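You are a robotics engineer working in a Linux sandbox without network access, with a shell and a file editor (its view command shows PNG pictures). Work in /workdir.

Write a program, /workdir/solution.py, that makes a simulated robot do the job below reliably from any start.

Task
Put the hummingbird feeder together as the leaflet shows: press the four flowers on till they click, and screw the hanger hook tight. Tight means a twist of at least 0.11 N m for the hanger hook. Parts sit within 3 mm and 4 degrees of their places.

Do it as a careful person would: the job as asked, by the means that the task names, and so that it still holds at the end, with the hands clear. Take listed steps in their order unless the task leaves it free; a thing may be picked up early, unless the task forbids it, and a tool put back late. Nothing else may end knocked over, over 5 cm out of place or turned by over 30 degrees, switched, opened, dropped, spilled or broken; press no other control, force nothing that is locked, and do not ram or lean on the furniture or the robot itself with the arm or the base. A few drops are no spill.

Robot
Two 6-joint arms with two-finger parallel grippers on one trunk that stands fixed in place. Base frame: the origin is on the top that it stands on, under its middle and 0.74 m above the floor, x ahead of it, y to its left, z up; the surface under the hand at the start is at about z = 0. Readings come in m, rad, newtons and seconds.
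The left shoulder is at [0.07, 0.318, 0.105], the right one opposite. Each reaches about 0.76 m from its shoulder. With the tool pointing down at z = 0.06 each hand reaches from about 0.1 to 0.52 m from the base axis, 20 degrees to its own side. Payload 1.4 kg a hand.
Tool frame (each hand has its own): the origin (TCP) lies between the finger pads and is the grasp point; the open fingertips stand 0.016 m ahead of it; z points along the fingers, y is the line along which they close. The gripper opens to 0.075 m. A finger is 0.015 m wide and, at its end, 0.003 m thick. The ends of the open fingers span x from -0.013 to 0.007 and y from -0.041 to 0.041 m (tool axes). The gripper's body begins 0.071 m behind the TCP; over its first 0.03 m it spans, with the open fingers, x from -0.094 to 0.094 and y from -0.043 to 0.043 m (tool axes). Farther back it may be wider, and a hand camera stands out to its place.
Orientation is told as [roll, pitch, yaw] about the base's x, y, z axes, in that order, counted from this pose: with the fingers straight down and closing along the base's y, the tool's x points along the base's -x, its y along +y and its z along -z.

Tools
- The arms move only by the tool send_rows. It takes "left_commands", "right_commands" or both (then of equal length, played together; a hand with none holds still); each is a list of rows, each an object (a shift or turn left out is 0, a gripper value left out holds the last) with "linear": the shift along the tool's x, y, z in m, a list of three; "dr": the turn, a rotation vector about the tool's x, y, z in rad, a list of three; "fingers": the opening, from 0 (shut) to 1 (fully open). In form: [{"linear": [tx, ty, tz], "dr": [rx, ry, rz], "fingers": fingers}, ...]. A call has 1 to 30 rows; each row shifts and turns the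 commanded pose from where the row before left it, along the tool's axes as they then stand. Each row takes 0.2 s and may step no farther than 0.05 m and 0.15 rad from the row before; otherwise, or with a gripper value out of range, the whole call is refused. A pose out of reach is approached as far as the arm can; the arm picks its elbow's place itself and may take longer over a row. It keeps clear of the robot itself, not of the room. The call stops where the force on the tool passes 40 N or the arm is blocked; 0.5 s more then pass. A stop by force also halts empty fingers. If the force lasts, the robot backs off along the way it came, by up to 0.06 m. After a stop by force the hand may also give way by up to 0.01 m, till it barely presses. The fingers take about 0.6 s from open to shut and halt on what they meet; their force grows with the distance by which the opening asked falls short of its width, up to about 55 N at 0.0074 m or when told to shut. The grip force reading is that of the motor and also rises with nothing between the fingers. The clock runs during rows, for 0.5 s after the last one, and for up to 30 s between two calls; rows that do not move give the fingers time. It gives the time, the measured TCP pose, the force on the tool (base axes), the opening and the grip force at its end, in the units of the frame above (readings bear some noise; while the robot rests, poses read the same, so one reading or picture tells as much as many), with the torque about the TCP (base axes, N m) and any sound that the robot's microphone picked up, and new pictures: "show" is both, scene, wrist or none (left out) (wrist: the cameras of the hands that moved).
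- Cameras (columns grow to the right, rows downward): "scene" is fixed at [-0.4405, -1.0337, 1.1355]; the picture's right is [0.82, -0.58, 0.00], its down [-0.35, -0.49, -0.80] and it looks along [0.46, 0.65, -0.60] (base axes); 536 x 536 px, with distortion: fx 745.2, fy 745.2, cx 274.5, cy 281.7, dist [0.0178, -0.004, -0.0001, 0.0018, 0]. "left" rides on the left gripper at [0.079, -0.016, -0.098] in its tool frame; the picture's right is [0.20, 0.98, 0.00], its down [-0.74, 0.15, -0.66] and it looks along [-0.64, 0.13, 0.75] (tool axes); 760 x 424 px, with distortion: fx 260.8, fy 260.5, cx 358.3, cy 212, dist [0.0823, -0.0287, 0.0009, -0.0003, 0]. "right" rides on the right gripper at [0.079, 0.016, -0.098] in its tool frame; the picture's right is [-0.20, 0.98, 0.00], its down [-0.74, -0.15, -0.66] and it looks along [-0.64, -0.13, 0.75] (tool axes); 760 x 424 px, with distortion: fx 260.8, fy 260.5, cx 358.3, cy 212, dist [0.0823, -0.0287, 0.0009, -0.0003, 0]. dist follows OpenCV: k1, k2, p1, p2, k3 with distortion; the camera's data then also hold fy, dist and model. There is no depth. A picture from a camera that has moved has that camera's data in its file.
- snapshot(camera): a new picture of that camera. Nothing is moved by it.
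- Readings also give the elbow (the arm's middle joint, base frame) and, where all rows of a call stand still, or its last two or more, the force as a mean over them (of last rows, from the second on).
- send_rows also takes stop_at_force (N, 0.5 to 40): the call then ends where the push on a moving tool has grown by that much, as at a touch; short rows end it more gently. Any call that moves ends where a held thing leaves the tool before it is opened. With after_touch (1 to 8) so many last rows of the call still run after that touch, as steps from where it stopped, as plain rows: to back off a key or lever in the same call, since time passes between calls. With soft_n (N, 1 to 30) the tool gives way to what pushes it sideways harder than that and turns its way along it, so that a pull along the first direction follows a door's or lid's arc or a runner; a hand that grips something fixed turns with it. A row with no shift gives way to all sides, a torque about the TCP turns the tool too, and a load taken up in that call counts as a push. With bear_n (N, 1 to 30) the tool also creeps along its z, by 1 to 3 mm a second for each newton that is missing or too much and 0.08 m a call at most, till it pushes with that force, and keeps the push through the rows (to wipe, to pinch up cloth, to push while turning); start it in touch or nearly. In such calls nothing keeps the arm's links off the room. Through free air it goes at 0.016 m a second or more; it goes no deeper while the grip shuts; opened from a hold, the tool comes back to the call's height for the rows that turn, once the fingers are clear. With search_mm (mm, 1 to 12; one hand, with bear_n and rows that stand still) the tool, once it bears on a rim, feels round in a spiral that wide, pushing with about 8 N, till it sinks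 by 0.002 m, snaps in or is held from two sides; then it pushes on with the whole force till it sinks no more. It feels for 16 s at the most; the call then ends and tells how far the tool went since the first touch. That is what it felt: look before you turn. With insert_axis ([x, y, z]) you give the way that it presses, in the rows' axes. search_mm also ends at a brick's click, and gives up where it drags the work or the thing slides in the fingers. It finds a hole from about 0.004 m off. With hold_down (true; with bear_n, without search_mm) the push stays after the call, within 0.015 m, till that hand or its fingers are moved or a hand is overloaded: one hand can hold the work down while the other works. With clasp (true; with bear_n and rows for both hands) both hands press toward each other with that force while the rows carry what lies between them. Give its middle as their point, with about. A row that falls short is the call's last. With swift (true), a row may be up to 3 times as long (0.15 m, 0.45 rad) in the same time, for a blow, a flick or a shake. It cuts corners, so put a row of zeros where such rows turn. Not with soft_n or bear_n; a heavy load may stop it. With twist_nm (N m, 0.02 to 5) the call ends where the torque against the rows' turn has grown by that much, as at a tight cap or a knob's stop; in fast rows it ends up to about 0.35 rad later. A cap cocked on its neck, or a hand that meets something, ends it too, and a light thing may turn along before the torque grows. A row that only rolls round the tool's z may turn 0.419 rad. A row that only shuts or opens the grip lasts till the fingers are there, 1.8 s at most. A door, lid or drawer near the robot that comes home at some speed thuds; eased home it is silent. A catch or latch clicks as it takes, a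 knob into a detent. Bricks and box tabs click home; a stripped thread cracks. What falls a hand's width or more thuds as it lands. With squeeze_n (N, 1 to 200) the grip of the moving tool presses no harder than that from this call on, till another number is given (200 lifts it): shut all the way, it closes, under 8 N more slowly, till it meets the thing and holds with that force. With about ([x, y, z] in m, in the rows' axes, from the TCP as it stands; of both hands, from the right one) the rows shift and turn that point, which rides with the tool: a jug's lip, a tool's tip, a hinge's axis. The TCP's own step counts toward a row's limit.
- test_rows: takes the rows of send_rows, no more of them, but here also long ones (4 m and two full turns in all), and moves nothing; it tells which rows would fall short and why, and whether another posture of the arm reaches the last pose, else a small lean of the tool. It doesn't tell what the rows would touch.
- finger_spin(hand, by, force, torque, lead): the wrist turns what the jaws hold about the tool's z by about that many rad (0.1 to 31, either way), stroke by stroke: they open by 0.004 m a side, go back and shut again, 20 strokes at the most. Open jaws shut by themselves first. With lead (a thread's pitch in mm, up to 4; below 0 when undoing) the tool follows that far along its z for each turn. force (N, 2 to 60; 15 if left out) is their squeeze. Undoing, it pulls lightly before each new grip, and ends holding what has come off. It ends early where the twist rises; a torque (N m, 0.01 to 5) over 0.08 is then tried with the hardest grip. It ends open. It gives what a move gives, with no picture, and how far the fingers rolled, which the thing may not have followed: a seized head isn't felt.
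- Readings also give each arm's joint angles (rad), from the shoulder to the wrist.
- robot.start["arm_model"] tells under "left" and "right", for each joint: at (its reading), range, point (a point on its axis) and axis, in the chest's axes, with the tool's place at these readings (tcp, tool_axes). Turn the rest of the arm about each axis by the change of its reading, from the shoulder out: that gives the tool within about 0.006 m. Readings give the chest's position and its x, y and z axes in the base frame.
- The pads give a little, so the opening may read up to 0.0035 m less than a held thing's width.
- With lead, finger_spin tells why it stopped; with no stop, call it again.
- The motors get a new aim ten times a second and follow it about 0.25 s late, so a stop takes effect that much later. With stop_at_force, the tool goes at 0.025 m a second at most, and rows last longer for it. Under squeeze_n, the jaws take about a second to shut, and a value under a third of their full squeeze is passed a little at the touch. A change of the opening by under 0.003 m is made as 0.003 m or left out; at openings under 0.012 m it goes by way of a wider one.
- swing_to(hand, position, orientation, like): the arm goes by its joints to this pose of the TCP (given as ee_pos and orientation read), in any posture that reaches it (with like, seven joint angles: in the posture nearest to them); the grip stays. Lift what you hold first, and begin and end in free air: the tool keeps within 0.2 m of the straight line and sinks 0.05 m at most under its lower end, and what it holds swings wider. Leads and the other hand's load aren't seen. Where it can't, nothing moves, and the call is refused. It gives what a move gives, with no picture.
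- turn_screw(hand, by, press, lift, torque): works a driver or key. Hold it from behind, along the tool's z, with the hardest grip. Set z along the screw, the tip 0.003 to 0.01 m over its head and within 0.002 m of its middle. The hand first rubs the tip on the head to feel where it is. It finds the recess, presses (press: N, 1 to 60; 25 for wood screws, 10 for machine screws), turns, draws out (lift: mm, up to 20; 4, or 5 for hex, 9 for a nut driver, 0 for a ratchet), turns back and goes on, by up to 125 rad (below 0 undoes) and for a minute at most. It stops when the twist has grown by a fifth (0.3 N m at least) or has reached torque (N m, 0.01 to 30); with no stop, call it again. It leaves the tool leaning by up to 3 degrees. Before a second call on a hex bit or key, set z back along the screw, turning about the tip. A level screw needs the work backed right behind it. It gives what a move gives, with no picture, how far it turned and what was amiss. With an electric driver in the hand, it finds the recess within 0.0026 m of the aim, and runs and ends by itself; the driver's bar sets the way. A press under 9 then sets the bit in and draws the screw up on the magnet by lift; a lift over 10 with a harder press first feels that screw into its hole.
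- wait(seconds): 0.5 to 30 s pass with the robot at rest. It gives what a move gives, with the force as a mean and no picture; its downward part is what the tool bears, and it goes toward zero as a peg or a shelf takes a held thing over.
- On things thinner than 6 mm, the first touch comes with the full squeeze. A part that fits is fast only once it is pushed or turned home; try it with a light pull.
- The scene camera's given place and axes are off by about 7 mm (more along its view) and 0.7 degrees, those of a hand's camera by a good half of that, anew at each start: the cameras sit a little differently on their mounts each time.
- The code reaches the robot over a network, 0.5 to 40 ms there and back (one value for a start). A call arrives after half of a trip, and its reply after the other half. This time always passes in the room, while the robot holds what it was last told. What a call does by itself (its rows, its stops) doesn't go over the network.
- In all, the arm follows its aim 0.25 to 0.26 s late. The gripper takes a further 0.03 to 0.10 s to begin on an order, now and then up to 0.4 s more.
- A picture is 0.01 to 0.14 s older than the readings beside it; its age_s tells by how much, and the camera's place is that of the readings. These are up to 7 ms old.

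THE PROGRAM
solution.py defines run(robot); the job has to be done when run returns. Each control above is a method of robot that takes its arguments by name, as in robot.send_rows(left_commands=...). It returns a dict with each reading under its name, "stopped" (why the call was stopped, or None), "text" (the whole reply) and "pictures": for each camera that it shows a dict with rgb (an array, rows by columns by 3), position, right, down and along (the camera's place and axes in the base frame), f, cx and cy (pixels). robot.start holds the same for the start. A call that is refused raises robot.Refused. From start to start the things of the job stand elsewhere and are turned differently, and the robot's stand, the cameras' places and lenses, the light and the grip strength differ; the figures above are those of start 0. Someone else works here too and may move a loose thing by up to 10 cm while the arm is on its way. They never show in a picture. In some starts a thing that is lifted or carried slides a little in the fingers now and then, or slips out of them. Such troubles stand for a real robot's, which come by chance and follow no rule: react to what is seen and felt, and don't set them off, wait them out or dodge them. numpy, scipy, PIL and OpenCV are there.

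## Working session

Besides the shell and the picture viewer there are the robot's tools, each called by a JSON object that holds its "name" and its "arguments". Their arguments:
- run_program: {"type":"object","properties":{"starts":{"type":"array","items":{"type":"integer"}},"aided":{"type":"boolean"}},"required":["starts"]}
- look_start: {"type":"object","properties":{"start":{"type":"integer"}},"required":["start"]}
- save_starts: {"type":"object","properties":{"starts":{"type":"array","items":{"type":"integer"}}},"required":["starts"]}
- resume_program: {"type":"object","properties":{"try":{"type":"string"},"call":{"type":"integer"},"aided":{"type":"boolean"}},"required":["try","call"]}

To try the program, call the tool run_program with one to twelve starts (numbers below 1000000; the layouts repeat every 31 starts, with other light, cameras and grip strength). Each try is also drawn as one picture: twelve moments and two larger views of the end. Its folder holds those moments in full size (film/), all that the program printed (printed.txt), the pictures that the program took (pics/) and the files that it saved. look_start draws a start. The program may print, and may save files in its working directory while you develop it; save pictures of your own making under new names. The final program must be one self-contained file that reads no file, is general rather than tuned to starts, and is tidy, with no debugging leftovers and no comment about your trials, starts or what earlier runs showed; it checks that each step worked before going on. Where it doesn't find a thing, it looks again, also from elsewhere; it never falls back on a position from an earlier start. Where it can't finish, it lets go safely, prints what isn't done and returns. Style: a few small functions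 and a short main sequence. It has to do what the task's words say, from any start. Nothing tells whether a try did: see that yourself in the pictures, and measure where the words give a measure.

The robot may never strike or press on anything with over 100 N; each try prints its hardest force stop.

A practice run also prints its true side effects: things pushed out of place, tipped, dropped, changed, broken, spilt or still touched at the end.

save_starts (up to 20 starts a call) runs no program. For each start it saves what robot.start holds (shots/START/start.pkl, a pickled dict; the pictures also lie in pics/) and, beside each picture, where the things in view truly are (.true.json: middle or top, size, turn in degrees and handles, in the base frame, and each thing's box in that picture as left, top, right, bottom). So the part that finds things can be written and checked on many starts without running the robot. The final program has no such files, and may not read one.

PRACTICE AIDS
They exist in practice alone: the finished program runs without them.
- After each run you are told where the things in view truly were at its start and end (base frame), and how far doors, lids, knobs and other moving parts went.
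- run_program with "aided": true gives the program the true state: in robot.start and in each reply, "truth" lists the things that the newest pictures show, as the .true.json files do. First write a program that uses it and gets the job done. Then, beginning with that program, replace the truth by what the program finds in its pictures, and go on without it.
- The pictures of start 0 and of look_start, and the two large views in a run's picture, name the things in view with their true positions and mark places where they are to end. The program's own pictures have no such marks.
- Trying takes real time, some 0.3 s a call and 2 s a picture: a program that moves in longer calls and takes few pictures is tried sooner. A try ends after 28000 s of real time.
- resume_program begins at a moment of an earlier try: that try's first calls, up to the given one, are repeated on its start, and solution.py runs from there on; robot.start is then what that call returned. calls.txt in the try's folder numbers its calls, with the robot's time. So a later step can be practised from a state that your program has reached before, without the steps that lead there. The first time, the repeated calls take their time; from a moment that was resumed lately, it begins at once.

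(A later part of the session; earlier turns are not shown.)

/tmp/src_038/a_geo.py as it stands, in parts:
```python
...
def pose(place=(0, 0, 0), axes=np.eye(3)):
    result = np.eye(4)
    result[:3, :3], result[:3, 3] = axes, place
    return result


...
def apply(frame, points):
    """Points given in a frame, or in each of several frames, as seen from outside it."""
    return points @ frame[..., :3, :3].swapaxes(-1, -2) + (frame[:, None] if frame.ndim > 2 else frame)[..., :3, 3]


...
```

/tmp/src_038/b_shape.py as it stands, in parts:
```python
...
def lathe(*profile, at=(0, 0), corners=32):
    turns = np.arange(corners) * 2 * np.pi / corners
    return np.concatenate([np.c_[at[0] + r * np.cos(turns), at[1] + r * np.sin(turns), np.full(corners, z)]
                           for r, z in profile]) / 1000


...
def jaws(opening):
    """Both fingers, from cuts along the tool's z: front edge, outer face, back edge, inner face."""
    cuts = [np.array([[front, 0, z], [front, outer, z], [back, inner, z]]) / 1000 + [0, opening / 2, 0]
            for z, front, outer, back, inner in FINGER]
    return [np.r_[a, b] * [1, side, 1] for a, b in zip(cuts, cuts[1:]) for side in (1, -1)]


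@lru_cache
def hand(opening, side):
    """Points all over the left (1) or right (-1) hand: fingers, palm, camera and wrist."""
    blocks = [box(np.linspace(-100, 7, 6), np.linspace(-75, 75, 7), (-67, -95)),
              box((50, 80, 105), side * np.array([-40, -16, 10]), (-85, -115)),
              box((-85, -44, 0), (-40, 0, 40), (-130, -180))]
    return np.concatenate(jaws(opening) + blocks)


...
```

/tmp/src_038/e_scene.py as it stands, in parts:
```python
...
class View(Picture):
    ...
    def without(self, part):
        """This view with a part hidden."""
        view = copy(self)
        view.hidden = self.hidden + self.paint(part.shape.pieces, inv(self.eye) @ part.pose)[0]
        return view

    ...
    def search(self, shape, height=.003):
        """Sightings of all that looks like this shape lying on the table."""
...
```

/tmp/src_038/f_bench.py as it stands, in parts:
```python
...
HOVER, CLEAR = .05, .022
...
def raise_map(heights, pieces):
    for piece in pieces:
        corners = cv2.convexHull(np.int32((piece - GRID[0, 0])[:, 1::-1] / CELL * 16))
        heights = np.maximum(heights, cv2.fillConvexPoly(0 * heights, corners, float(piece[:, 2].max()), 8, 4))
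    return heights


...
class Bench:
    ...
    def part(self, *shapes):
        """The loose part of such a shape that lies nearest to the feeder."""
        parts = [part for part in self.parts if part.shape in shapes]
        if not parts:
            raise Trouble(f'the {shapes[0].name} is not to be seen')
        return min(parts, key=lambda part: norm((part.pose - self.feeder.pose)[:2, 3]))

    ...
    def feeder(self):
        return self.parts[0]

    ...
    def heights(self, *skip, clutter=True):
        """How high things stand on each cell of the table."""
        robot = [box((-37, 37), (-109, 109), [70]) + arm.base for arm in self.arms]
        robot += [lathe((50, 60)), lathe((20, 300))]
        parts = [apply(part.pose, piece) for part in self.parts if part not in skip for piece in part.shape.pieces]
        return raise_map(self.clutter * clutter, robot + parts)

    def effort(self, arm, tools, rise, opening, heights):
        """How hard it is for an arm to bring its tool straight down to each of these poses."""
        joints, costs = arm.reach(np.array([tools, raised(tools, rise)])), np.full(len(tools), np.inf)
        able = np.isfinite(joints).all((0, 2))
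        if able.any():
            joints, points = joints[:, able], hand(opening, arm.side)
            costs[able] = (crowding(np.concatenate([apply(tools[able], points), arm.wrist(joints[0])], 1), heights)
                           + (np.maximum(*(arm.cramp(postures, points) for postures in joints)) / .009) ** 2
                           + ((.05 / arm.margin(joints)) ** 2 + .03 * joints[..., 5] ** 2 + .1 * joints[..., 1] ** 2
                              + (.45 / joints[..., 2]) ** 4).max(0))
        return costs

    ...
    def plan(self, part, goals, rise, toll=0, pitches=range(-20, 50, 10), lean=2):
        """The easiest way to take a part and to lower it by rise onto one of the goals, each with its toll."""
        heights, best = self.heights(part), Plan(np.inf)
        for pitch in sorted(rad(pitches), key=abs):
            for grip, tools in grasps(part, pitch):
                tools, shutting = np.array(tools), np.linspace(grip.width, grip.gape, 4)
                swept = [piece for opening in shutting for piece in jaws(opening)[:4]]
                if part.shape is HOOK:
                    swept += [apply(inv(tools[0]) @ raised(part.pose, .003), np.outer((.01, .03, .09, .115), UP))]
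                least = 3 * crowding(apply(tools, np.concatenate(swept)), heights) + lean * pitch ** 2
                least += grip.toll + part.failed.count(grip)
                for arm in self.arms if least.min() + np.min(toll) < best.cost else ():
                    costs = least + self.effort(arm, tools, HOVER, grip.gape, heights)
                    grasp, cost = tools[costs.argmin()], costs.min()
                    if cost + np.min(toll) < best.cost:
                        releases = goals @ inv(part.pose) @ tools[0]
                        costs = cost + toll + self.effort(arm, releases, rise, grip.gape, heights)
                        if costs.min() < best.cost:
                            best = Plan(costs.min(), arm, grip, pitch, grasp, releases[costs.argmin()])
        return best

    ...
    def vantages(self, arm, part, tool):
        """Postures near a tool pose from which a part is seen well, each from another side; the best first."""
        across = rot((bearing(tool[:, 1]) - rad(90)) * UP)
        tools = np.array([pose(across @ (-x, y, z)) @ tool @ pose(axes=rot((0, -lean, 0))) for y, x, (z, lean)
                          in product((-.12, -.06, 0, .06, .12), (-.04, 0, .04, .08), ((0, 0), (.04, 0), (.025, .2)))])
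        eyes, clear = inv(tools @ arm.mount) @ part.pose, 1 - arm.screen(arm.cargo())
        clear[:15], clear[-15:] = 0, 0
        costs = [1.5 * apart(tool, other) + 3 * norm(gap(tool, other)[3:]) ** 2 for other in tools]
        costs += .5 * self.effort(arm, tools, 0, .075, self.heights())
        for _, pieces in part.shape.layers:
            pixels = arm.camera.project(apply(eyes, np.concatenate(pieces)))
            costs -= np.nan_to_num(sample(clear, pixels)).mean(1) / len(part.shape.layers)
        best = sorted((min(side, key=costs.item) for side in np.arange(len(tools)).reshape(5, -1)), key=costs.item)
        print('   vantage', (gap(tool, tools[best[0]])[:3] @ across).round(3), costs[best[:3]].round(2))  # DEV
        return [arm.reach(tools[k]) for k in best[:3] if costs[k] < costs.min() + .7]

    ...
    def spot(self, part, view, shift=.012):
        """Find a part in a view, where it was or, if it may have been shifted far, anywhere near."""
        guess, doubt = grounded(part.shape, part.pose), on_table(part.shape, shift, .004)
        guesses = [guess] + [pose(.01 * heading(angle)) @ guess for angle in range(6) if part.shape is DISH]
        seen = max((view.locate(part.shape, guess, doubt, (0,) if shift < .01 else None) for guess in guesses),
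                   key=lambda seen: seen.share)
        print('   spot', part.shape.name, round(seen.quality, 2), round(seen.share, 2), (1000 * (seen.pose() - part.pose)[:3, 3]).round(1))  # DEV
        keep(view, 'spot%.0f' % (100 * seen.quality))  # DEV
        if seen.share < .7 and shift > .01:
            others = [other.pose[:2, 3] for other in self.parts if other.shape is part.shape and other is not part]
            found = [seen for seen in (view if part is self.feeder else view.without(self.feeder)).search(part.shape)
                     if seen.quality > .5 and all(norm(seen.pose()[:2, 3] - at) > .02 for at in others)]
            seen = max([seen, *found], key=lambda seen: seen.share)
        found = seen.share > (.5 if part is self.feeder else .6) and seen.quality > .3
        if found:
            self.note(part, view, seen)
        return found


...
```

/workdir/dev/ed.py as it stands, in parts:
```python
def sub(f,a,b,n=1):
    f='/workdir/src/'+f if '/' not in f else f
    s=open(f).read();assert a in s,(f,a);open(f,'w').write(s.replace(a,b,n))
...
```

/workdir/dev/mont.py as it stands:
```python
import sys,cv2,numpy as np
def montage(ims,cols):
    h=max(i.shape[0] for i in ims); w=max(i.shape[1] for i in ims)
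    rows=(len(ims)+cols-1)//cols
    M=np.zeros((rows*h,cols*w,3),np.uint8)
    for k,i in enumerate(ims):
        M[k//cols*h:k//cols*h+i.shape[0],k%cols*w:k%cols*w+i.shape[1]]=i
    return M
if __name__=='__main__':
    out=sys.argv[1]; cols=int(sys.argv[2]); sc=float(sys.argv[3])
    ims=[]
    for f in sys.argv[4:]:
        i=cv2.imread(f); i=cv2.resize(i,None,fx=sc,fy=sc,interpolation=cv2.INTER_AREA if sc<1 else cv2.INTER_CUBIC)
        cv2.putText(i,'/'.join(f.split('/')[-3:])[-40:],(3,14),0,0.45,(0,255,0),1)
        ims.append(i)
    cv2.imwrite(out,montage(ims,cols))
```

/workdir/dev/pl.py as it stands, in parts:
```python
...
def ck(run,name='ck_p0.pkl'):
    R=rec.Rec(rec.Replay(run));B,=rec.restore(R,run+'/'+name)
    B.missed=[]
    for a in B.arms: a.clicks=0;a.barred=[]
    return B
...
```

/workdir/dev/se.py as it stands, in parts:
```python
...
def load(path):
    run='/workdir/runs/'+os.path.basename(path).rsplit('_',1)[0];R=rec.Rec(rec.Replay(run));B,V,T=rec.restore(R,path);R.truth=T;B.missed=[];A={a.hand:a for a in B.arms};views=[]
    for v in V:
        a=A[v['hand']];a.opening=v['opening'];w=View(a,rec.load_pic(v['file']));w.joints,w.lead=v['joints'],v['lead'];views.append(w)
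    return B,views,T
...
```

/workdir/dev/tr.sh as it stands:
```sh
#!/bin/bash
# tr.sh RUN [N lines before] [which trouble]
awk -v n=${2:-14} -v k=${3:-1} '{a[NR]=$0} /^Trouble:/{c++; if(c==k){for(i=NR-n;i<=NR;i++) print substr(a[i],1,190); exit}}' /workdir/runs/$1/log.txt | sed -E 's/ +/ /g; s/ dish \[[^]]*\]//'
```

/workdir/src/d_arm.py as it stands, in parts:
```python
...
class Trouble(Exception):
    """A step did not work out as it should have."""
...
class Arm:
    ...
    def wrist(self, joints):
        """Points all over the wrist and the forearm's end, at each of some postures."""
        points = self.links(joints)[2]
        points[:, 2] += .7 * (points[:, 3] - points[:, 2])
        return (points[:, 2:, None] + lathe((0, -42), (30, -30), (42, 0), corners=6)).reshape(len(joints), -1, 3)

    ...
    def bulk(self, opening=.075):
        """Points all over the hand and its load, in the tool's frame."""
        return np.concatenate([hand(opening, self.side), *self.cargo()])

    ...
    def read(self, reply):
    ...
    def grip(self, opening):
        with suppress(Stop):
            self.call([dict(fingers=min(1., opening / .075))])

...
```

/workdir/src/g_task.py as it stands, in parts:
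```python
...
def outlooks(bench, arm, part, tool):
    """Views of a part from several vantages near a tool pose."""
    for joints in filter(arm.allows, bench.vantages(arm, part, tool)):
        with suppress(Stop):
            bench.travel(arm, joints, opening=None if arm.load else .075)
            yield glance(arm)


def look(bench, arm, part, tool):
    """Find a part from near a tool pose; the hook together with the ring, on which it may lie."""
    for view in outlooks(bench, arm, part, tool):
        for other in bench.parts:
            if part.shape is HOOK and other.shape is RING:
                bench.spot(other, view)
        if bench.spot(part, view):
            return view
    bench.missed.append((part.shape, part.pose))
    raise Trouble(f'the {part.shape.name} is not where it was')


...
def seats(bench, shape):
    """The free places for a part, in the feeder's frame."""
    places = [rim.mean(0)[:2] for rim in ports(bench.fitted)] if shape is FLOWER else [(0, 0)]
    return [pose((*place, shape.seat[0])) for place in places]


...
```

```bash
cd /workdir; dev/tr.sh 038_start142 112 1 | grep -v "held\|down 1[0-9] " | cut -c1-130 | head -90
```

```text
 [311 413s] down 4 e[-0.2 0.6 -0.5] 0.6d f[0 1 3] w28.4 | true z 51 tilt 1 off [0 1] t0
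 [312 414s] down -4 e[-0.4 1.8 6.3] 0.6d f[ 5 1 11] w28.4 | true z 50 tilt 1 off [0 1] t0
 [313 416s] press 10 e[ 0.9 -1.5 -0.5] 0.2d f[ 0 1 14] w28.4 | true z 50 tilt 1 off [0 1] t0
 [314 418s] press 16 e[ 0. -0.7 -1.5] 0.5d f[ 1 2 19] w28.4 | true z 50 tilt 1 off [0 1] t0
 [315 419s] press 21 e[-2.3 -1.2 -4.5] 1.5d f[ 0 3 23] w28.4 | true z 49 tilt 1 off [0 1] t0
 [316 421s] press 26 e[-3.5 -1.7 -8.8] 2.5d f[ 2 5 25] w28.4 | true z 47 tilt 2 off [0 1] t0
 spot feeder 0.74 0.74 [-0.7 -0.1 -0.6]
 [323 428s] down 5 e[-1.5 0.2 1.5] 0.2d f[0 1 5] w28.4 | true z 53 tilt 1 off [-1 -3] t0
 [324 430s] down -4 e[-1.4 0.7 10. ] 0.3d f[ 0 2 12] w28.4 | true z 53 tilt 1 off [-1 -2] t0
 spot feeder 0.71 0.71 [ 0.2 -0.1 0. ]
 [330 436s] down 5 e[-1.3 0.7 2. ] 0.4d f[1 2 7] w28.4 | true z 53 tilt 1 off [ 0 -3] t0
 [331 437s] down -4 e[-1. 1.4 10.3] 0.3d f[ 3 3 14] w28.4 | true z 53 tilt 1 off [ 0 -2] t0
 spot feeder 0.73 0.73 [-0.1 0.2 -0.1]
 [337 444s] down 5 e[-1.2 -1.2 2.5] 0.3d f[ 1 -1 6] w28.4 | true z 53 tilt 1 off [ 1 -3] t0
 [338 445s] down -4 e[-1. -1. 10.8] 0.3d f[ 2 -2 12] w28.4 | true z 53 tilt 1 off [ 1 -3] t0
 spot feeder 0.76 0.76 [0.2 0. 0.2]
 [345 452s] down 4 e[-1.1 0.7 3. ] 0.4d f[2 1 6] w28.4 | true z 53 tilt 1 off [-1 -2] t0
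 [346 453s] down -4 e[1.1 2.2 9.5] 0.8d f[ 2 3 12] w28.4 | true z 51 tilt 2 off [1 0] t0
 spot feeder 0.75 0.75 [ 0. 0.1 -0.1]
 [353 461s] down 5 e[-2.1 0.4 4.2] 0.3d f[1 2 7] w28.4 | true z 55 tilt 1 off [ 0 -4] t0
 [354 462s] down -4 e[-0.4 2.7 10.9] 0.8d f[ 2 2 14] w28.4 | true z 53 tilt 1 off [ 2 -2] t0
 vantage [0.04 0. 0. ] [-0.64 -0.59 -0.57]
 spot feeder 0.72 0.72 [ 0.6 -0.4 0.6]
 spot feeder 0.77 0.77 [-0.3 0.3 -0.2]
 [367 477s] down 4 e[ 0.2 -0.1 0.9] 0.2d f[2 2 6] w28.4 | true z 51 tilt 1 off [ 0 -1] t0
 [368 478s] down -4 e[0.3 0.5 8.1] 0.2d f[ 4 3 12] w28.4 | true z 51 tilt 1 off [1 0] t0
 [369 480s] press 10 e[ 0.5 -0.7 -0.7] 0.2d f[ 2 1 14] w28.4 | true z 50 tilt 1 off [0 0] t0
 [370 481s] press 16 e[-0.9 -0.8 -2.2] 0.6d f[ 3 2 20] w28.4 | true z 50 tilt 1 off [0 0] t0
 [371 483s] press 21 e[-2. -1. -4.7] 1.6d f[-1 3 23] w28.4 | true z 49 tilt 1 off [0 0] t0
 [372 484s] press 26 e[-3.6 -1.3 -8.8] 2.5d f[ 4 4 27] w28.4 | true z 47 tilt 2 off [0 0] t0
 spot feeder 0.76 0.76 [-0.2 -0.9 -0.8]
 [379 492s] down 5 e[1.3 2.5 4.6] 1.1d f[-2 1 6] w28.4 | true z 54 tilt 2 off [ 1 -2] t0
 [380 493s] down -4 e[ 2.9 4.1 11.3] 1.8d f[ 2 4 12] w28.4 | true z 53 tilt 2 off [2 1] t0
 spot feeder 0.76 0.76 [ 0.3 -0.7 0.7]
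 [388 502s] down 5 e[0.1 1.5 2.6] 0.3d f[3 2 6] w28.4 | true z 54 tilt 1 off [ 2 -2] t0
 [389 503s] down -4 e[ 0.8 2.1 10.9] 0.8d f[ 3 3 14] w28.4 | true z 53 tilt 2 off [ 2 -1] t0
 spot feeder 0.77 0.77 [ 0. 0.5 -0.3]
 [397 512s] down 5 e[0.5 1. 2.5] 0.2d f[-2 1 6] w28.4 | true z 53 tilt 1 off [-3 -2] t0
 [398 513s] down -4 e[ 0.6 1.1 11. ] 0.2d f[ 3 3 13] w28.4 | true z 53 tilt 1 off [-3 -2] t0
 spot feeder 0.74 0.74 [-0.1 -0.1 0.2]
 [405 520s] down 5 e[1.8 0.3 5.9] 0.4d f[ 1 -1 6] w28.4 | true z 57 tilt 1 off [ 2 -5] t0
 spot feeder 0.77 0.77 [0.2 0.5 0.1]
 [411 527s] down 5 e[-0. 0.5 -0.5] 0.2d f[0 2 3] w28.4 | true z 51 tilt 1 off [1 1] t0
 [412 528s] down -4 e[0.4 0.4 8.5] 0.2d f[ 4 2 13] w28.4 | true z 51 tilt 1 off [1 1] t0
 [413 530s] press 10 e[ 0.1 0.4 -0.4] 0.3d f[ 3 2 14] w28.4 | true z 51 tilt 1 off [1 1] t0
 [414 531s] press 16 e[-0.7 -0.2 -1.5] 0.6d f[ 3 3 17] w28.4 | true z 50 tilt 1 off [1 1] t0
 [415 533s] press 21 e[-2.9 -1.1 -4.2] 1.4d f[ 0 3 22] w28.4 | true z 49 tilt 1 off [1 1] t0
 [416 534s] press 26 e[-3.8 -1.3 -8.3] 2.4d f[ 3 5 26] w28.4 | true z 48 tilt 2 off [0 1] t0
 vantage [0.04 0. 0. ] [-0.64 -0.59 -0.58]
 spot feeder 0.7 0.7 [ 0.3 -1.3 0.4]
 spot feeder 0.74 0.74 [-0.5 0. -0.3]
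 [431 551s] down 4 e[-1.1 1.5 3.4] 0.5d f[4 3 8] w28.4 | true z 54 tilt 1 off [-3 -2] t0
 [432 553s] down -4 e[-0.8 2.7 10.6] 0.8d f[ 2 3 12] w28.4 | true z 53 tilt 1 off [-3 -1] t0
 [433 554s] press 10 e[ 0.2 0.2 -0.3] 0.2d f[ 1 0 12] w28.4 | true z 53 tilt 1 off [-3 0] t0
 [434 556s] press 16 e[-0.6 0.4 -0.6] 0.2d f[ 1 1 18] w28.4 | true z 53 tilt 1 off [-3 0] t0
 [435 557s] press 21 e[-2.5 -0.9 -3.7] 0.7d f[-1 0 22] w28.4 | true z 53 tilt 1 off [-3 0] t0
 [436 559s] press 26 e[-3.6 -0.9 -6.1] 1.3d f[ 1 0 25] w28.4 | true z 53 tilt 1 off [-3 0] t0
 spot feeder 0.72 0.72 [ 0.2 -0.3 0.1]
 [444 568s] down 5 e[-1.1 0.5 4.7] 0.3d f[0 0 5] w28.4 | true z 55 tilt 1 off [ 4 -4] t0
 [445 569s] down -4 e[ 0.8 2.1 11.4] 0.9d f[0 2 9] w28.4 | true z 54 tilt 1 off [ 5 -2] t0
 spot feeder 0.73 0.73 [ 0.1 0.2 -0.3]
 [451 575s] down 5 e[0.8 1.3 1.5] 0.2d f[ 1 -1 3] w28.4 | true z 52 tilt 1 off [0 1] t0
 [452 577s] down -4 e[1.1 2.6 8.4] 0.3d f[ 2 0 11] w28.4 | true z 50 tilt 1 off [0 1] t0
 [453 578s] press 10 e[ 0.2 0.6 -0.4] 0.4d f[ 3 0 12] w28.4 | true z 50 tilt 1 off [0 1] t0
 [454 580s] press 16 e[-0.5 -0.7 -2.3] 0.9d f[ 4 2 19] w28.4 | true z 49 tilt 2 off [0 1] t0
 [455 581s] press 21 e[-2.3 -1.7 -4.6] 1.6d f[ 1 2 22] w28.4 | true z 48 tilt 2 off [0 0] t0
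 [456 583s] press 26 e[-3.3 -2.1 -8.7] 2.6d f[ 4 5 27] w28.4 | true z 47 tilt 2 off [0 0] t0
 spot feeder 0.71 0.71 [-0.5 -0.5 -0.3]
 [463 591s] down 4 e[0.9 1.7 8.3] 0.7d f[1 2 9] w28.4 | true z 58 tilt 1 off [ 0 -6] t0
 spot feeder 0.71 0.71 [ 0.1 -0.3 0.5]
 [469 597s] down 5 e[-0.3 0.5 2.7] 0.3d f[ 2 -2 7] w28.4 | true z 53 tilt 1 off [ 2 -2] t0
 [470 598s] down -4 e[-0.7 0.7 11.2] 0.4d f[ 2 0 14] w28.4 | true z 53 tilt 1 off [ 2 -1] t0
 spot feeder 0.72 0.72 [ 0.4 0.2 -0.4]
 [478 607s] down 4 e[-1.1 -0.3 3.3] 0.3d f[ 2 -1 8] w28.4 | true z 53 tilt 1 off [-5 -4] t0
 [479 608s] down -4 e[-0.8 -0.7 11.4] 0.3d f[ 2 -1 14] w28.4 | true z 53 tilt 1 off [-5 -4] t0
Trouble: the feeder flower does not go on.
```

```bash
cd /workdir; n=$(grep -n "^Trouble" runs/038_start142/log.txt | head -1 | cut -d: -f1); sed -n "$((n-124)),$((n-110))p;$((n+10)),$((n+42))p" runs/038_start142/log.txt | sed -E 's/ +/ /g; s/ dish \[[^]]*\]//' | cut -c1-130; echo; grep -h "heard: snap" runs/03[5-8]_*/log.txt | awk '{print $3,$4}' | sort | uniq -c; grep -h "press 26" runs/03[5-8]_*/log.txt | grep -v snap | sed -E 's/ +/ /g; s/ dish \[[^]]*\]//' | cut -c1-130
```

```text
 vantage [0. 0. 0.] [-0.97 -0.9 -0.81]
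 spot feeder flower 0.92 0.92 [ 0.7 2.2 -0.4]
 [291 387s] down 27 e[ 0.7 -0.2 -0.7] 0.1d f[1 1 3] w49.9 
 [292 388s] down 14 e[0.9 0.8 0.2] 0.4d f[ 1 -1 3] w49.9 
 [293 390s] down 0 e[ 0.6 -0. -0.6] 0.4d f[2 0 3] w49.9 
 [294 391s] shut e[ 0.6 -0.1 -0.8] 0.3d f[ 2 -1 6] w28.4 | true z 0 tilt 0
 held 0.88 [-0.4 -0.4 0.1 -0.2 0.2 -0.6]
 vantage [0.04 0. 0. ] [-0.61 -0.59 -0.45]
 held 0.97 [ 0.8 0.5 -0.3 0.3 -0.3 39.8]
 spot feeder 0.7 0.7 [1. 0.7 0.6]
 held 0.94 [ 0.4 -0.1 -0.7 0. 0. -3.9]
 spot feeder 0.76 0.76 [-0.1 -0.1 -0.3]
 [310 412s] down 12 e[-1.6 0.3 -1.4] 0.4d f[-1 -1 3] w28.4 | true z 58 tilt 1 off [-1 0] t0
 [311 413s] down 4 e[-0.2 0.6 -0.5] 0.6d f[0 1 3] w28.4 | true z 51 tilt 1 off [0 1] t0
 [312 414s] down -4 e[-0.4 1.8 6.3] 0.6d f[ 5 1 11] w28.4 | true z 50 tilt 1 off [0 1] t0
 ant moat [5.28, 0.29, 0.27, 0.08]
 hanger hook [1.6]
found [('eder', 2.1), ('ower', 4.8), ('moat', 5.3), ('hook', 1.6)]
lower [1. 1.]; moat [-2. 1.]; hook [-7. 4.]; 
== checkpoint p5 call 567 t 740 cpu 69 real 1576
 awkward 0.1
 take feeder flower left cost 0.28 pitch 0 [1.37 0.37 1.8 0.95 1.56 1.62] 0.05
 vantage [0. 0. 0.] [-0.95 -0.82 -0.58]
 spot feeder flower 0.98 0.98 [-2.1 2.6 1.9]
 [577 767s] down 29 e[ 1.4 -1.9 4.7] 0.9d f[2 1 3] w49.9 
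 [578 768s] down 14 e[-0.4 -1.1 1.7] 0.6d f[1 0 4] w49.9 
 [579 770s] down 0 e[-0.6 -0.5 2.1] 0.6d f[1 0 3] w49.9 
 [580 772s] shut e[-0.4 -0.7 2.2] 0.7d f[1 1 4] w28.4 | true z 0 tilt 0
 held 1.0 [-0.4 -0.3 -0.3 0.1 0.4 2.8]
 held 0.87 [ 0.1 -0. -0.1 0.2 0.2 1.6]
 [590 786s] down 39 e[0.7 0.1 2.6] 0.4d f[1 0 3] w28.4 | true z 39 tilt 1
 [591 788s] down 25 e[ 1. -1. 2.2] 0.6d f[1 1 3] w28.4 | true z 25 tilt 1
 [592 789s] down 11 e[0.2 1.4 1.6] 0.4d f[0 1 3] w28.4 | true z 11 tilt 1
 [593 791s] down -3 e[-0.3 1.6 4.5] 0.2d f[1 0 6] w28.4 | true z 0 tilt 1
 take feeder flower right cost 0.24 pitch 10 [1.09 0.18 2.04 0.79 1.58 0.01] 0.05
 vantage [0. 0. 0.] [-0.99 -0.9 -0.9 ]
 spot feeder flower 0.86 0.86 [ 1.8 4. -0.3]
 [607 811s] down 28 e[-0.4 1. 2.9] 0.5d f[2 0 4] w49.9 
 [608 813s] down 14 e[-1.5 -0.1 3. ] 0.4d f[1 1 3] w49.9 
 [609 814s] down 0 e[-0.3 0.9 2.9] 0.5d f[-1 1 3] w49.9 
 [610 815s] shut e[-0.1 0.8 2.5] 0.4d f[-2 1 6] w28.6 | true z 0 tilt 1
 held 0.99 [-0.1 0.6 0.2 2.1 0. 12.1]
 vantage [-0.04 0.06 0. ] [-0.79 -0.77 -0.76]
 held 0.95 [ -0. -0.2 -0.1 -222.3 7. -1240.1]
 spot feeder 0.74 0.74 [-2. 0.2 -0.5]
 held 0.89 [-0.1 0.2 0.2 3.3 -0.5 19.5]
 spot feeder 0.61 0.61 [ 0.5 -0.2 -0.2]
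 [625 833s] down 13 e[0. 0.9 1.6] 0.6d f[0 2 3] w28.6 | true z 62 tilt 0 off [-1 0] t0

      1 down -4
      1 press 10
     88 press 16
     39 press 21
 [449 639s] press 26 e[-2.1 -1.2 -4.5] 0.8d f[ 0 -1 26] w28.3 | true z 45 tilt 10 off [-1 1] t0 stops so far: 1, the hardest at 52
 [487 684s] press 26 e[-2.4 -0.7 -4.7] 0.8d f[ 0 1 26] w28.3 | true z 45 tilt 8 off [0 0] t0 stops so far: 1, the hardest at 52 N
 [530 732s] press 26 e[-2.3 -0.5 -4.9] 0.8d f[-1 0 26] w28.3 | true z 45 tilt 9 off [0 1] t0 stops so far: 1, the hardest at 52 N
 [826 1168s] press 26 e[-2.1 -1.6 -5.5] 0.9d f[-1 1 26] w28.3 | true z 45 tilt 6 off [0 0] t0 stops so far: 2, the hardest at 52 N
 [313 423s] press 26 e[-4.2 -1. -5.1] 1.4d f[ 3 0 25] w28.3 | true z 45 tilt 2 off [-1 0] t0
 [316 421s] press 26 e[-3.5 -1.7 -8.8] 2.5d f[ 2 5 25] w28.4 | true z 47 tilt 2 off [0 1] t0
 [372 484s] press 26 e[-3.6 -1.3 -8.8] 2.5d f[ 4 4 27] w28.4 | true z 47 tilt 2 off [0 0] t0
 [416 534s] press 26 e[-3.8 -1.3 -8.3] 2.4d f[ 3 5 26] w28.4 | true z 48 tilt 2 off [0 1] t0
 [436 559s] press 26 e[-3.6 -0.9 -6.1] 1.3d f[ 1 0 25] w28.4 | true z 53 tilt 1 off [-3 0] t0
 [456 583s] press 26 e[-3.3 -2.1 -8.7] 2.6d f[ 4 5 27] w28.4 | true z 47 tilt 2 off [0 0] t0
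```

```bash
cd /workdir; grep -n "^ take" runs/038_start142/log.txt | cut -c1-120; ls runs/038_start142/pics | grep png | tr '\n' ' ' | cut -c400-1200; python dev/mont.py /tmp/m.png 2 1 runs/038_start142/pics/309_*.png runs/038_start142/pics/32[01]_*.png runs/038_start142/pics/36[45]_*.png; cat /tmp/fc.log
```

```text
12: take perch ring right cost 0.31 pitch 10 [0.67 0.54 1.55 0.92 1.62 0.26] 0.021
35: take feeder cover right cost 0.43 pitch 10 [-0.32  0.5   1.56  0.95  1.57 -0.08] 0.052
61: take feeder flower right cost 0.24 pitch 10 [-0.25  0.04  2.19  0.86  1.72  1.02] 0.05
86: take feeder flower right cost 0.60 pitch 20 [0.48 0.64 1.38 0.82 1.65 0.18] 0.05
110: take feeder flower right cost 0.21 pitch 10 [-0.45 -0.18  2.4   0.79  1.59  0.04] 0.05
113: take feeder flower right cost 0.24 pitch 0 [-0.45 -0.25  2.48  0.96  1.57  0.56] 0.05
138: take feeder flower right cost 0.63 pitch 0 [1.29 0.12 2.13 0.93 1.56 0.74] 0.05
279: take feeder flower left cost 0.28 pitch 0 [1.37 0.37 1.8  0.95 1.56 1.62] 0.05
292: take feeder flower right cost 0.24 pitch 10 [1.09 0.18 2.04 0.79 1.58 0.01] 0.05
321: take ant moat right cost 0.21 pitch 10 [ 1.45  0.5   1.58  0.92  1.55 -0.15] 0.075
346: take hanger hook left cost 0.31 pitch 0 [0.04 0.29 1.93 0.91 1.57 0.96] 0.024
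358: take hanger hook right cost 0.18 pitch 35 [ 1.08 -0.13  2.45  0.25  1.52 -0.12] 0.024
371: take hanger hook right cost 0.60 pitch 20 [-0.55 -0.1   2.03  0.91  1.67  0.23] 0.045
_right.png 178_right.png 186_right.png 195_right.png 201_right.png 206_right.png 219_right.png 227_right.png 236_right.png 242_right.png 250_right.png 262_right.png 270_right.png 278_right.png 288_right.png 297_right.png 301_right.png 315_right.png 325_right.png 334_right.png 341_right.png 347_right.png 359_right.png 367_right.png 374_right.png 382_right.png 391_right.png 401_right.png 405_right.png 418_right.png 427_right.png 437_right.png 445_right.png 451_right.png 468_right.png 472_right.png 486_right.png 493_right.png 505_right.png 512_right.png 521_right.png 531_right.png 549_left.png 552_left.png 555_left.png 559_left.png 562_left.png 567_left.png 570_left.png 573_left.png 577_left.png 584_right.png 587_right.png 590_right.png 593_right.png 599_right.png 604_right.png 608_right.png 6[ WARN:0@0.009] global loadsave.cpp:275 findDecoder imread_('runs/038_start142/pics/309_*.png'): can't open/read file: check file path/integrity
Traceback (most recent call last):
  File "/workdir/dev/mont.py", line 13, in <module>
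    i=cv2.imread(f); i=cv2.resize(i,None,fx=sc,fy=sc,interpolation=cv2.INTER_AREA if sc<1 else cv2.INTER_CUBIC)
                       ~~~~~~~~~~^^^^^^^^^^^^^^^^^^^^^^^^^^^^^^^^^^^^^^^^^^^^^^^^^^^^^^^^^^^^^^^^^^^^^^^^^^^^^^
cv2.error: OpenCV(4.12.0) /io/opencv/modules/imgproc/src/resize.cpp:4208: error: (-215:Assertion failed) !ssize.empty() in function 'resize'
```

View /tmp/m.png

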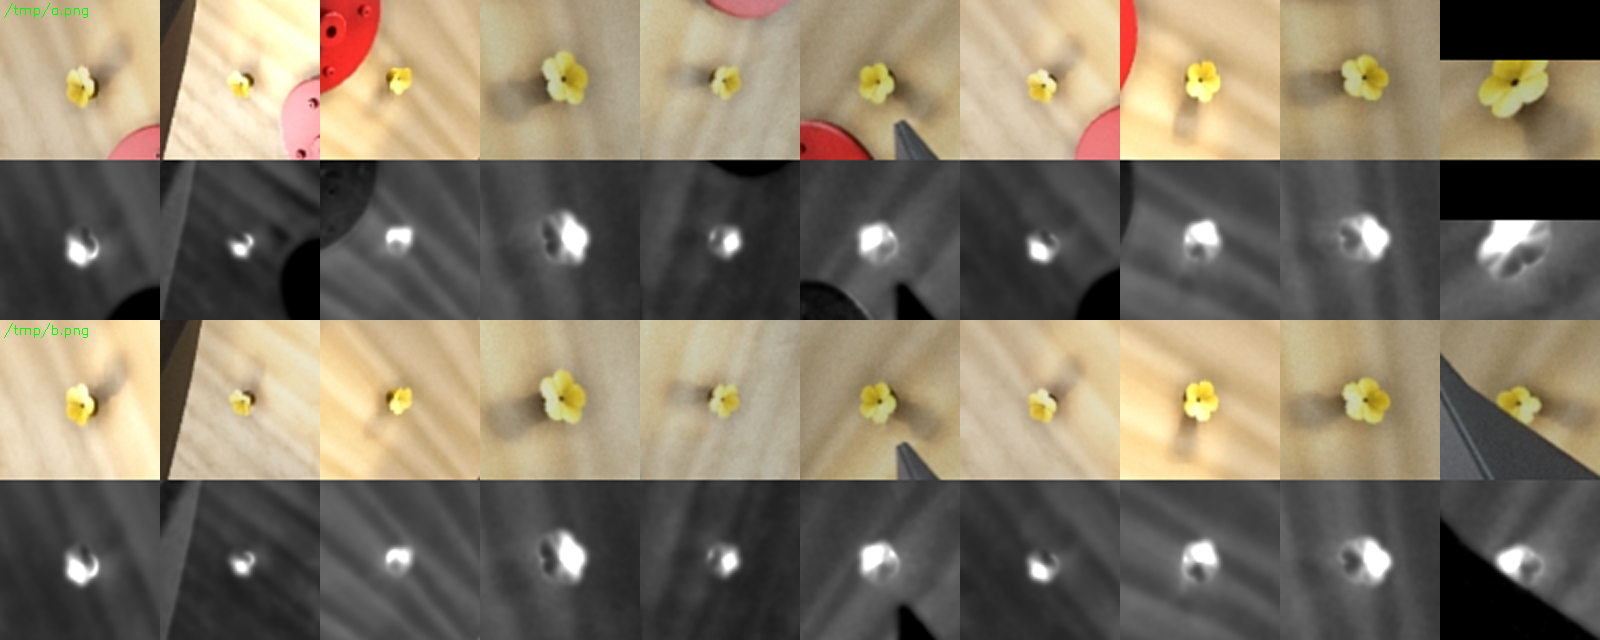

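```bash
cd /workdir; P=runs/038_start142/pics; python dev/mont.py /tmp/m.png 2 1 $P/315_right.png $P/325_right.png $P/334_right.png $P/341_right.png; cat > /tmp/q.py <<'E'
import sys;sys.path.insert(0,'/workdir/dev')
from pl import *
import pickle
run='/workdir/runs/038_start142';B=ck(run,'ck_p5.pkl');a=B.arms[1]
st,log=pickle.load(open(run+'/log.pkl','rb'))
for n in (311,312,316):
    r=log[n-1][2];a.read(r);a.aim=a.joints;T=a.tool;f=B.feeder.pose
    print(n,a.joints.round(2),'rod tip in tool',(1000*apply(inv(T),apply(f,TIP*UP))).round(),'hub',(1000*apply(inv(T),apply(f,(BRIM+HUB)*UP))).round(),r['right_moment'],r['right_contact_force'])
    print([ (1000*apply(inv(T),apply(f@s,.016*UP))).round() for k,s in B.fitted if k is FLOWER])
E
python /tmp/q.py
```

```text
311 [0.25 0.25 1.77 1.15 1.56 1.93] rod tip in tool [-45. -19. -28.] hub [-45. -19.   4.] [-0.15, 0.08, -0.06] [-0.2, 0.6, 2.9]
[array([-27., -63.,   6.]), array([-63.,  25.,   6.]), array([-89., -37.,   6.])]
312 [0.25 0.25 1.78 1.14 1.56 1.94] rod tip in tool [-46. -19. -30.] hub [-46. -19.   3.] [-0.67, 0.43, 0.08] [5.2, 1.4, 11.3]
[array([-28., -63.,   4.]), array([-64.,  25.,   4.]), array([-90., -37.,   4.])]
316 [0.26 0.27 1.79 1.15 1.59 1.95] rod tip in tool [-44. -16. -36.] hub [-43. -15.  -4.] [-1.13, 0.44, -0.02] [2.1, 4.8, 24.8]
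[array([-25., -59.,  -3.]), array([-61.,  29.,  -2.]), array([-87., -34.,  -0.])]
```

View /tmp/m.png

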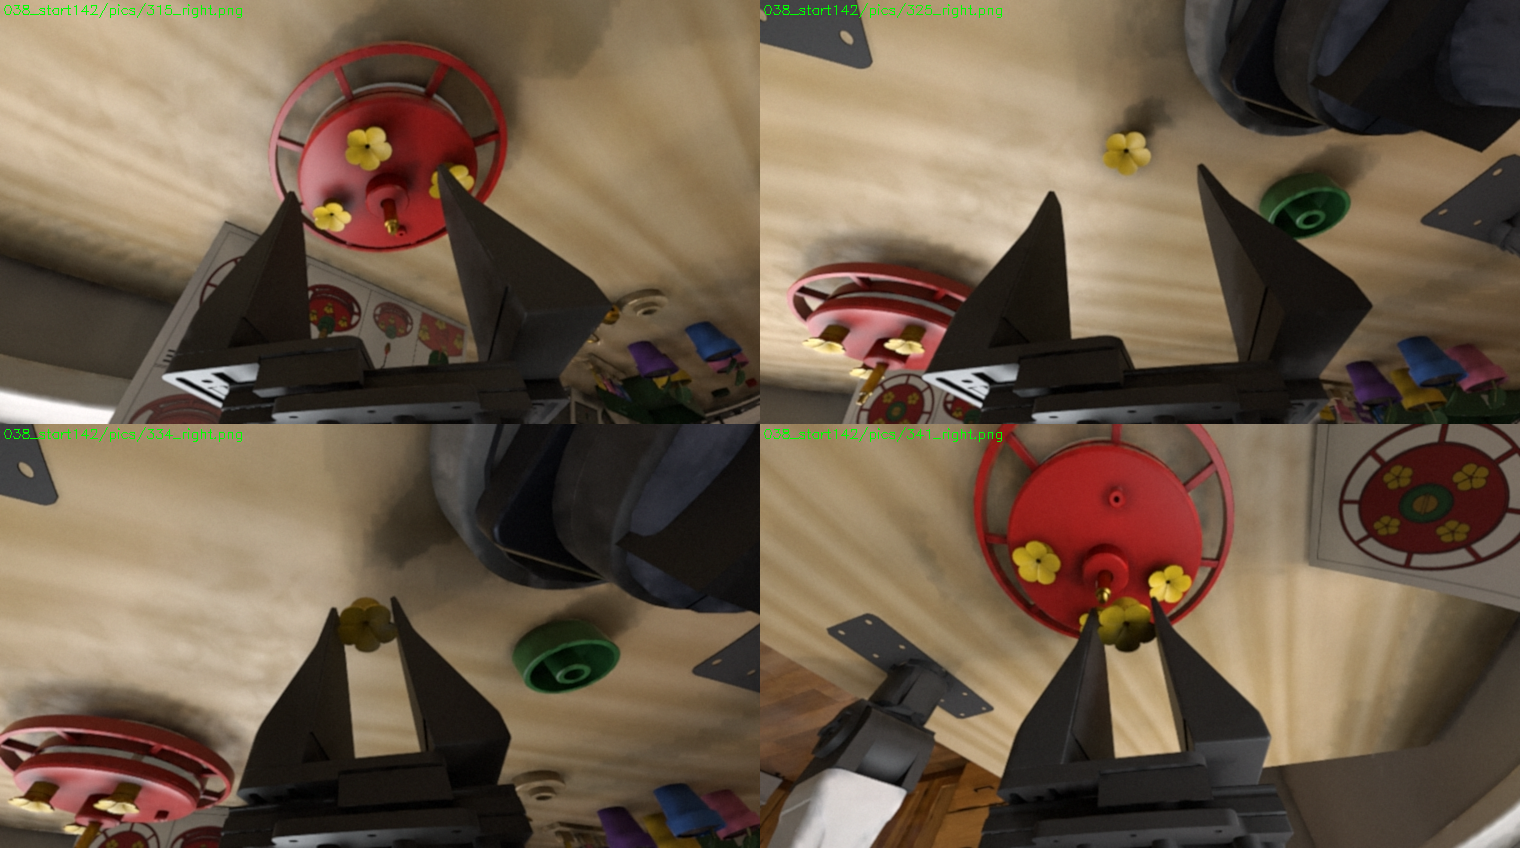

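```bash
cd /workdir; grep -n "hand(\|effort(" src/*.py; cat /tmp/fc.log; python - <<'E'
import sys;sys.path.insert(0,'dev')
from ed import sub
sub('src/b_shape.py','''def hand(opening, side):
    """Points all over the left (1) or right (-1) hand: fingers, palm, camera and wrist."""''','''def hand(side, *openings):
    """Points all over the left (1) or right (-1) hand: fingers at these openings, palm, camera and wrist."""''')
sub('src/b_shape.py',"    return np.concatenate(jaws(opening) + blocks)","    return np.unique(np.concatenate(sum(map(jaws, openings), blocks)), axis=0)")
sub('src/d_arm.py',"hand(opening, self.side)","hand(self.side, opening)")
sub('src/f_bench.py',"def effort(self, arm, tools, rise, opening, heights):","def effort(self, arm, tools, rise, openings, heights):")
sub('src/f_bench.py',"hand(opening, arm.side)","hand(arm.side, *openings)")
sub('src/f_bench.py',"self.effort(arm, tools, HOVER, grip.gape, heights)","self.effort(arm, tools, HOVER, shutting[::3], heights)")
sub('src/f_bench.py',"self.effort(arm, releases, rise, grip.gape, heights)","self.effort(arm, releases, rise, shutting[::3], heights)")
sub('src/f_bench.py',"self.effort(arm, tools, 0, .075, self.heights())","self.effort(arm, tools, 0, [.075], self.heights())")
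sub('src/g_task.py','''    for view in outlooks(bench, arm, part, tool):
        for other''','''    view = None
    for view in outlooks(bench, arm, part, tool):
        for other''')
sub('src/g_task.py','''    bench.missed.append((part.shape, part.pose))
    raise Trouble(f'the {part.shape.name} is not where it was')''','''    if view is None:
        raise Trouble(f'there is no way to look at the {part.shape.name}')
    bench.missed.append((part.shape, part.pose))
    raise Trouble(f'the {part.shape.name} is not where it was')''')
sub('src/f_bench.py','''            found = [seen for seen in (view if part is self.feeder else view.without(self.feeder)).search(part.shape)
                     if seen.quality > .5 and all(norm(seen.pose()[:2, 3] - at) > .02 for at in others)]
''','''            found = [seen for seen in (view if part is self.feeder else view.without(self.feeder)).search(part.shape)
                     if seen.quality > .5 and norm(seen.pose()[:2, 3] - guess[:2, 3]) < .12 + 2 * part.shape.radius
                     and all(norm(seen.pose()[:2, 3] - at) > .02 for at in others)]
''')
E
```

```text
src/b_shape.py:39:def hand(opening, side):
src/d_arm.py:113:        return np.concatenate([hand(opening, self.side), *self.cargo()])
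src/f_bench.py:214:    def effort(self, arm, tools, rise, opening, heights):
src/f_bench.py:219:            joints, points = joints[:, able], hand(opening, arm.side)
src/f_bench.py:247:                    costs = least + self.effort(arm, tools, HOVER, grip.gape, heights)
src/f_bench.py:251:                        costs = cost + toll + self.effort(arm, releases, rise, grip.gape, heights)
src/f_bench.py:297:        costs += .5 * self.effort(arm, tools, 0, .075, self.heights())
```

```bash
cd /workdir; cat > /tmp/q.py <<'E'
import sys;sys.path.insert(0,'/workdir/dev')
from pl import *
import core
def plan(B,shape):
    part=B.part(shape);goals=np.concatenate([B.feeder.pose@s@SPINS for s in seats(B,shape)])
    p=B.plan(part,goals,TIP+CLEAR-shape.seat[0],lean=4)
    return '%s %.2f p%.0f'%(p.arm.hand[0],p.cost,np.degrees(p.pitch))+(' rod%s'%(1000*apply(inv(p.release),apply(B.feeder.pose,TIP*UP))).round().astype(int) if shape is FLOWER else '') if p.arm else 'none'
new=core.hand
for run in ('142','129','125','134'):
  for k in (0,1,2,5,6):
    B=ck('/workdir/runs/038_start'+run,'ck_p%d.pkl'%k);o=[]
    for h in (lambda s,*a:new(s,a[-1]),new):
        core.hand=h;o.append(plan(B,KIT[k]))
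    print(run,KIT[k].name,*o,sep=' | ',flush=True)
E
OMP_NUM_THREADS=1 python /tmp/q.py; cat /tmp/fc.log
```

```text
142 | perch ring | r 0.31 p10 | r 0.31 p10
142 | feeder cover | r 0.43 p10 | r 0.47 p10
142 | feeder flower | r 0.24 p10 rod[-54 -13 -20] | r 0.29 p10 rod[-49 -24 -21]
142 | feeder flower | r 0.63 p0 rod[-46 -18 -30] | r 0.63 p0 rod[-46 -18 -30]
142 | ant moat | r 0.21 p10 | r 0.32 p10
129 | perch ring | l 0.20 p0 | l 0.20 p0
129 | feeder cover | r 1.44 p30 | r 1.52 p30
129 | feeder flower | l 0.16 p0 rod[-49   5 -30] | l 0.26 p10 rod[-55   5 -20]
129 | feeder flower | l 0.56 p-10 rod[ 44  25 -21] | l 0.56 p-10 rod[ 44  25 -21]
129 | ant moat | l 1.41 p20 | l 1.53 p20
125 | perch ring | l 0.20 p0 | l 0.20 p0
125 | feeder cover | r 0.30 p10 | r 0.46 p10
125 | feeder flower | r 0.26 p0 rod[-49   5 -30] | r 0.39 p0 rod[-49   5 -30]
125 | feeder flower | r 0.23 p0 rod[-50   2 -30] | r 0.35 p10 rod[-55   2 -20]
125 | ant moat | l 0.21 p10 | l 0.32 p10
134 | perch ring | l 0.25 p0 | l 0.25 p0
134 | feeder cover | l 0.29 p10 | l 0.49 p10
134 | feeder flower | l 0.49 p0 rod[-50   2 -30] | l 0.57 p0 rod[ 38 -26 -30]
134 | feeder flower | l 0.23 p10 rod[ 38   2 -36] | l 0.31 p10 rod[ 36  14 -36]
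134 | ant moat | l 0.82 p10 | l 0.93 p10
```

```bash
cd /workdir; python - <<'E'
import sys;sys.path.insert(0,'dev')
from ed import sub
sub('src/f_bench.py','''        """How high things stand on each cell of the table."""''','''        """How high things stand on each cell of the table, with some room over the rod's tip."""''')
sub('src/f_bench.py','''        return raise_map(self.clutter * clutter, robot + parts)''','''        parts += [apply(self.feeder.pose, lathe((4.7, 110)))] * (self.feeder not in skip)
        return raise_map(self.clutter * clutter, robot + parts)''')
E
sed -i 's/for h in (lambda s,\*a:new(s,a\[-1\]),new):/for h in (new,):/; s/for k in (0,1,2,5,6)/for k in (1,2,3,4,5,6)/' /tmp/q.py; OMP_NUM_THREADS=1 python /tmp/q.py; cat /tmp/fc.log
```

```text
142 | feeder cover | r 0.66 p10
142 | feeder flower | r 0.30 p10 rod[ 32  24 -35]
142 | feeder flower | r 0.68 p20 rod[ 30   6 -41]
142 | feeder flower | r 0.30 p10 rod[ 38  -8 -36]
142 | feeder flower | r 1.02 p0 rod[ 36  29 -30]
142 | ant moat | r 0.38 p10
129 | feeder cover | r 1.84 p30
129 | feeder flower | l 0.33 p0 rod[ 45   7 -30]
129 | feeder flower | l 0.33 p0 rod[ 37  27 -30]
129 | feeder flower | l 1.45 p30 rod[ 22  -3 -46]
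129 | feeder flower | l 0.56 p-10 rod[ 44  25 -21]
129 | ant moat | l 1.61 p20
125 | feeder cover | r 0.53 p10
125 | feeder flower | r 0.42 p0 rod[ 42  19 -30]
125 | feeder flower | r 0.43 p10 rod[ 38   4 -36]
125 | feeder flower | r 0.68 p10 rod[ 38  -6 -36]
125 | feeder flower | r 0.35 p0 rod[ 46  -2 -30]
125 | ant moat | l 0.41 p10
134 | feeder cover | l 0.56 p10
134 | feeder flower | l 0.57 p0 rod[ 38 -26 -30]
134 | feeder flower | l 0.26 p10 rod[ 33 -22 -35]
134 | feeder flower | l 0.31 p0 rod[ 45  -3 -30]
134 | feeder flower | l 0.31 p10 rod[ 36  14 -36]
134 | ant moat | l 1.02 p10
```

```bash
cd /workdir; sed -i 's/lathe((4.7, 110))/lathe((4.7, 104))/' src/f_bench.py; sed -i 's/for k in (1,2,3,4,5,6)/for k in (2,3,4,5)/' /tmp/q.py; OMP_NUM_THREADS=1 python /tmp/q.py; cat /tmp/fc.log; ps aux | grep fc.py | head -3
```

```text
142 | feeder flower | r 0.30 p10 rod[ 32  24 -35]
142 | feeder flower | r 0.66 p20 rod[ 27  18 -40]
142 | feeder flower | r 0.30 p10 rod[ 38  -8 -36]
142 | feeder flower | r 1.01 p0 rod[ 36  29 -30]
129 | feeder flower | l 0.30 p10 rod[-55   5 -20]
129 | feeder flower | l 0.33 p0 rod[ 37  27 -30]
129 | feeder flower | l 1.42 p30 rod[ 22  -3 -46]
129 | feeder flower | l 0.56 p-10 rod[ 44  25 -21]
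125 | feeder flower | r 0.41 p0 rod[ 42  19 -30]
125 | feeder flower | r 0.43 p10 rod[ 38   4 -36]
125 | feeder flower | r 0.68 p10 rod[ 38  -6 -36]
125 | feeder flower | r 0.35 p0 rod[ 46  -2 -30]
134 | feeder flower | l 0.57 p0 rod[ 38 -26 -30]
134 | feeder flower | l 0.26 p10 rod[ 33 -22 -35]
134 | feeder flower | l 0.31 p10 rod[ 38   9 -36]
134 | feeder flower | l 0.31 p10 rod[ 36  14 -36]
```

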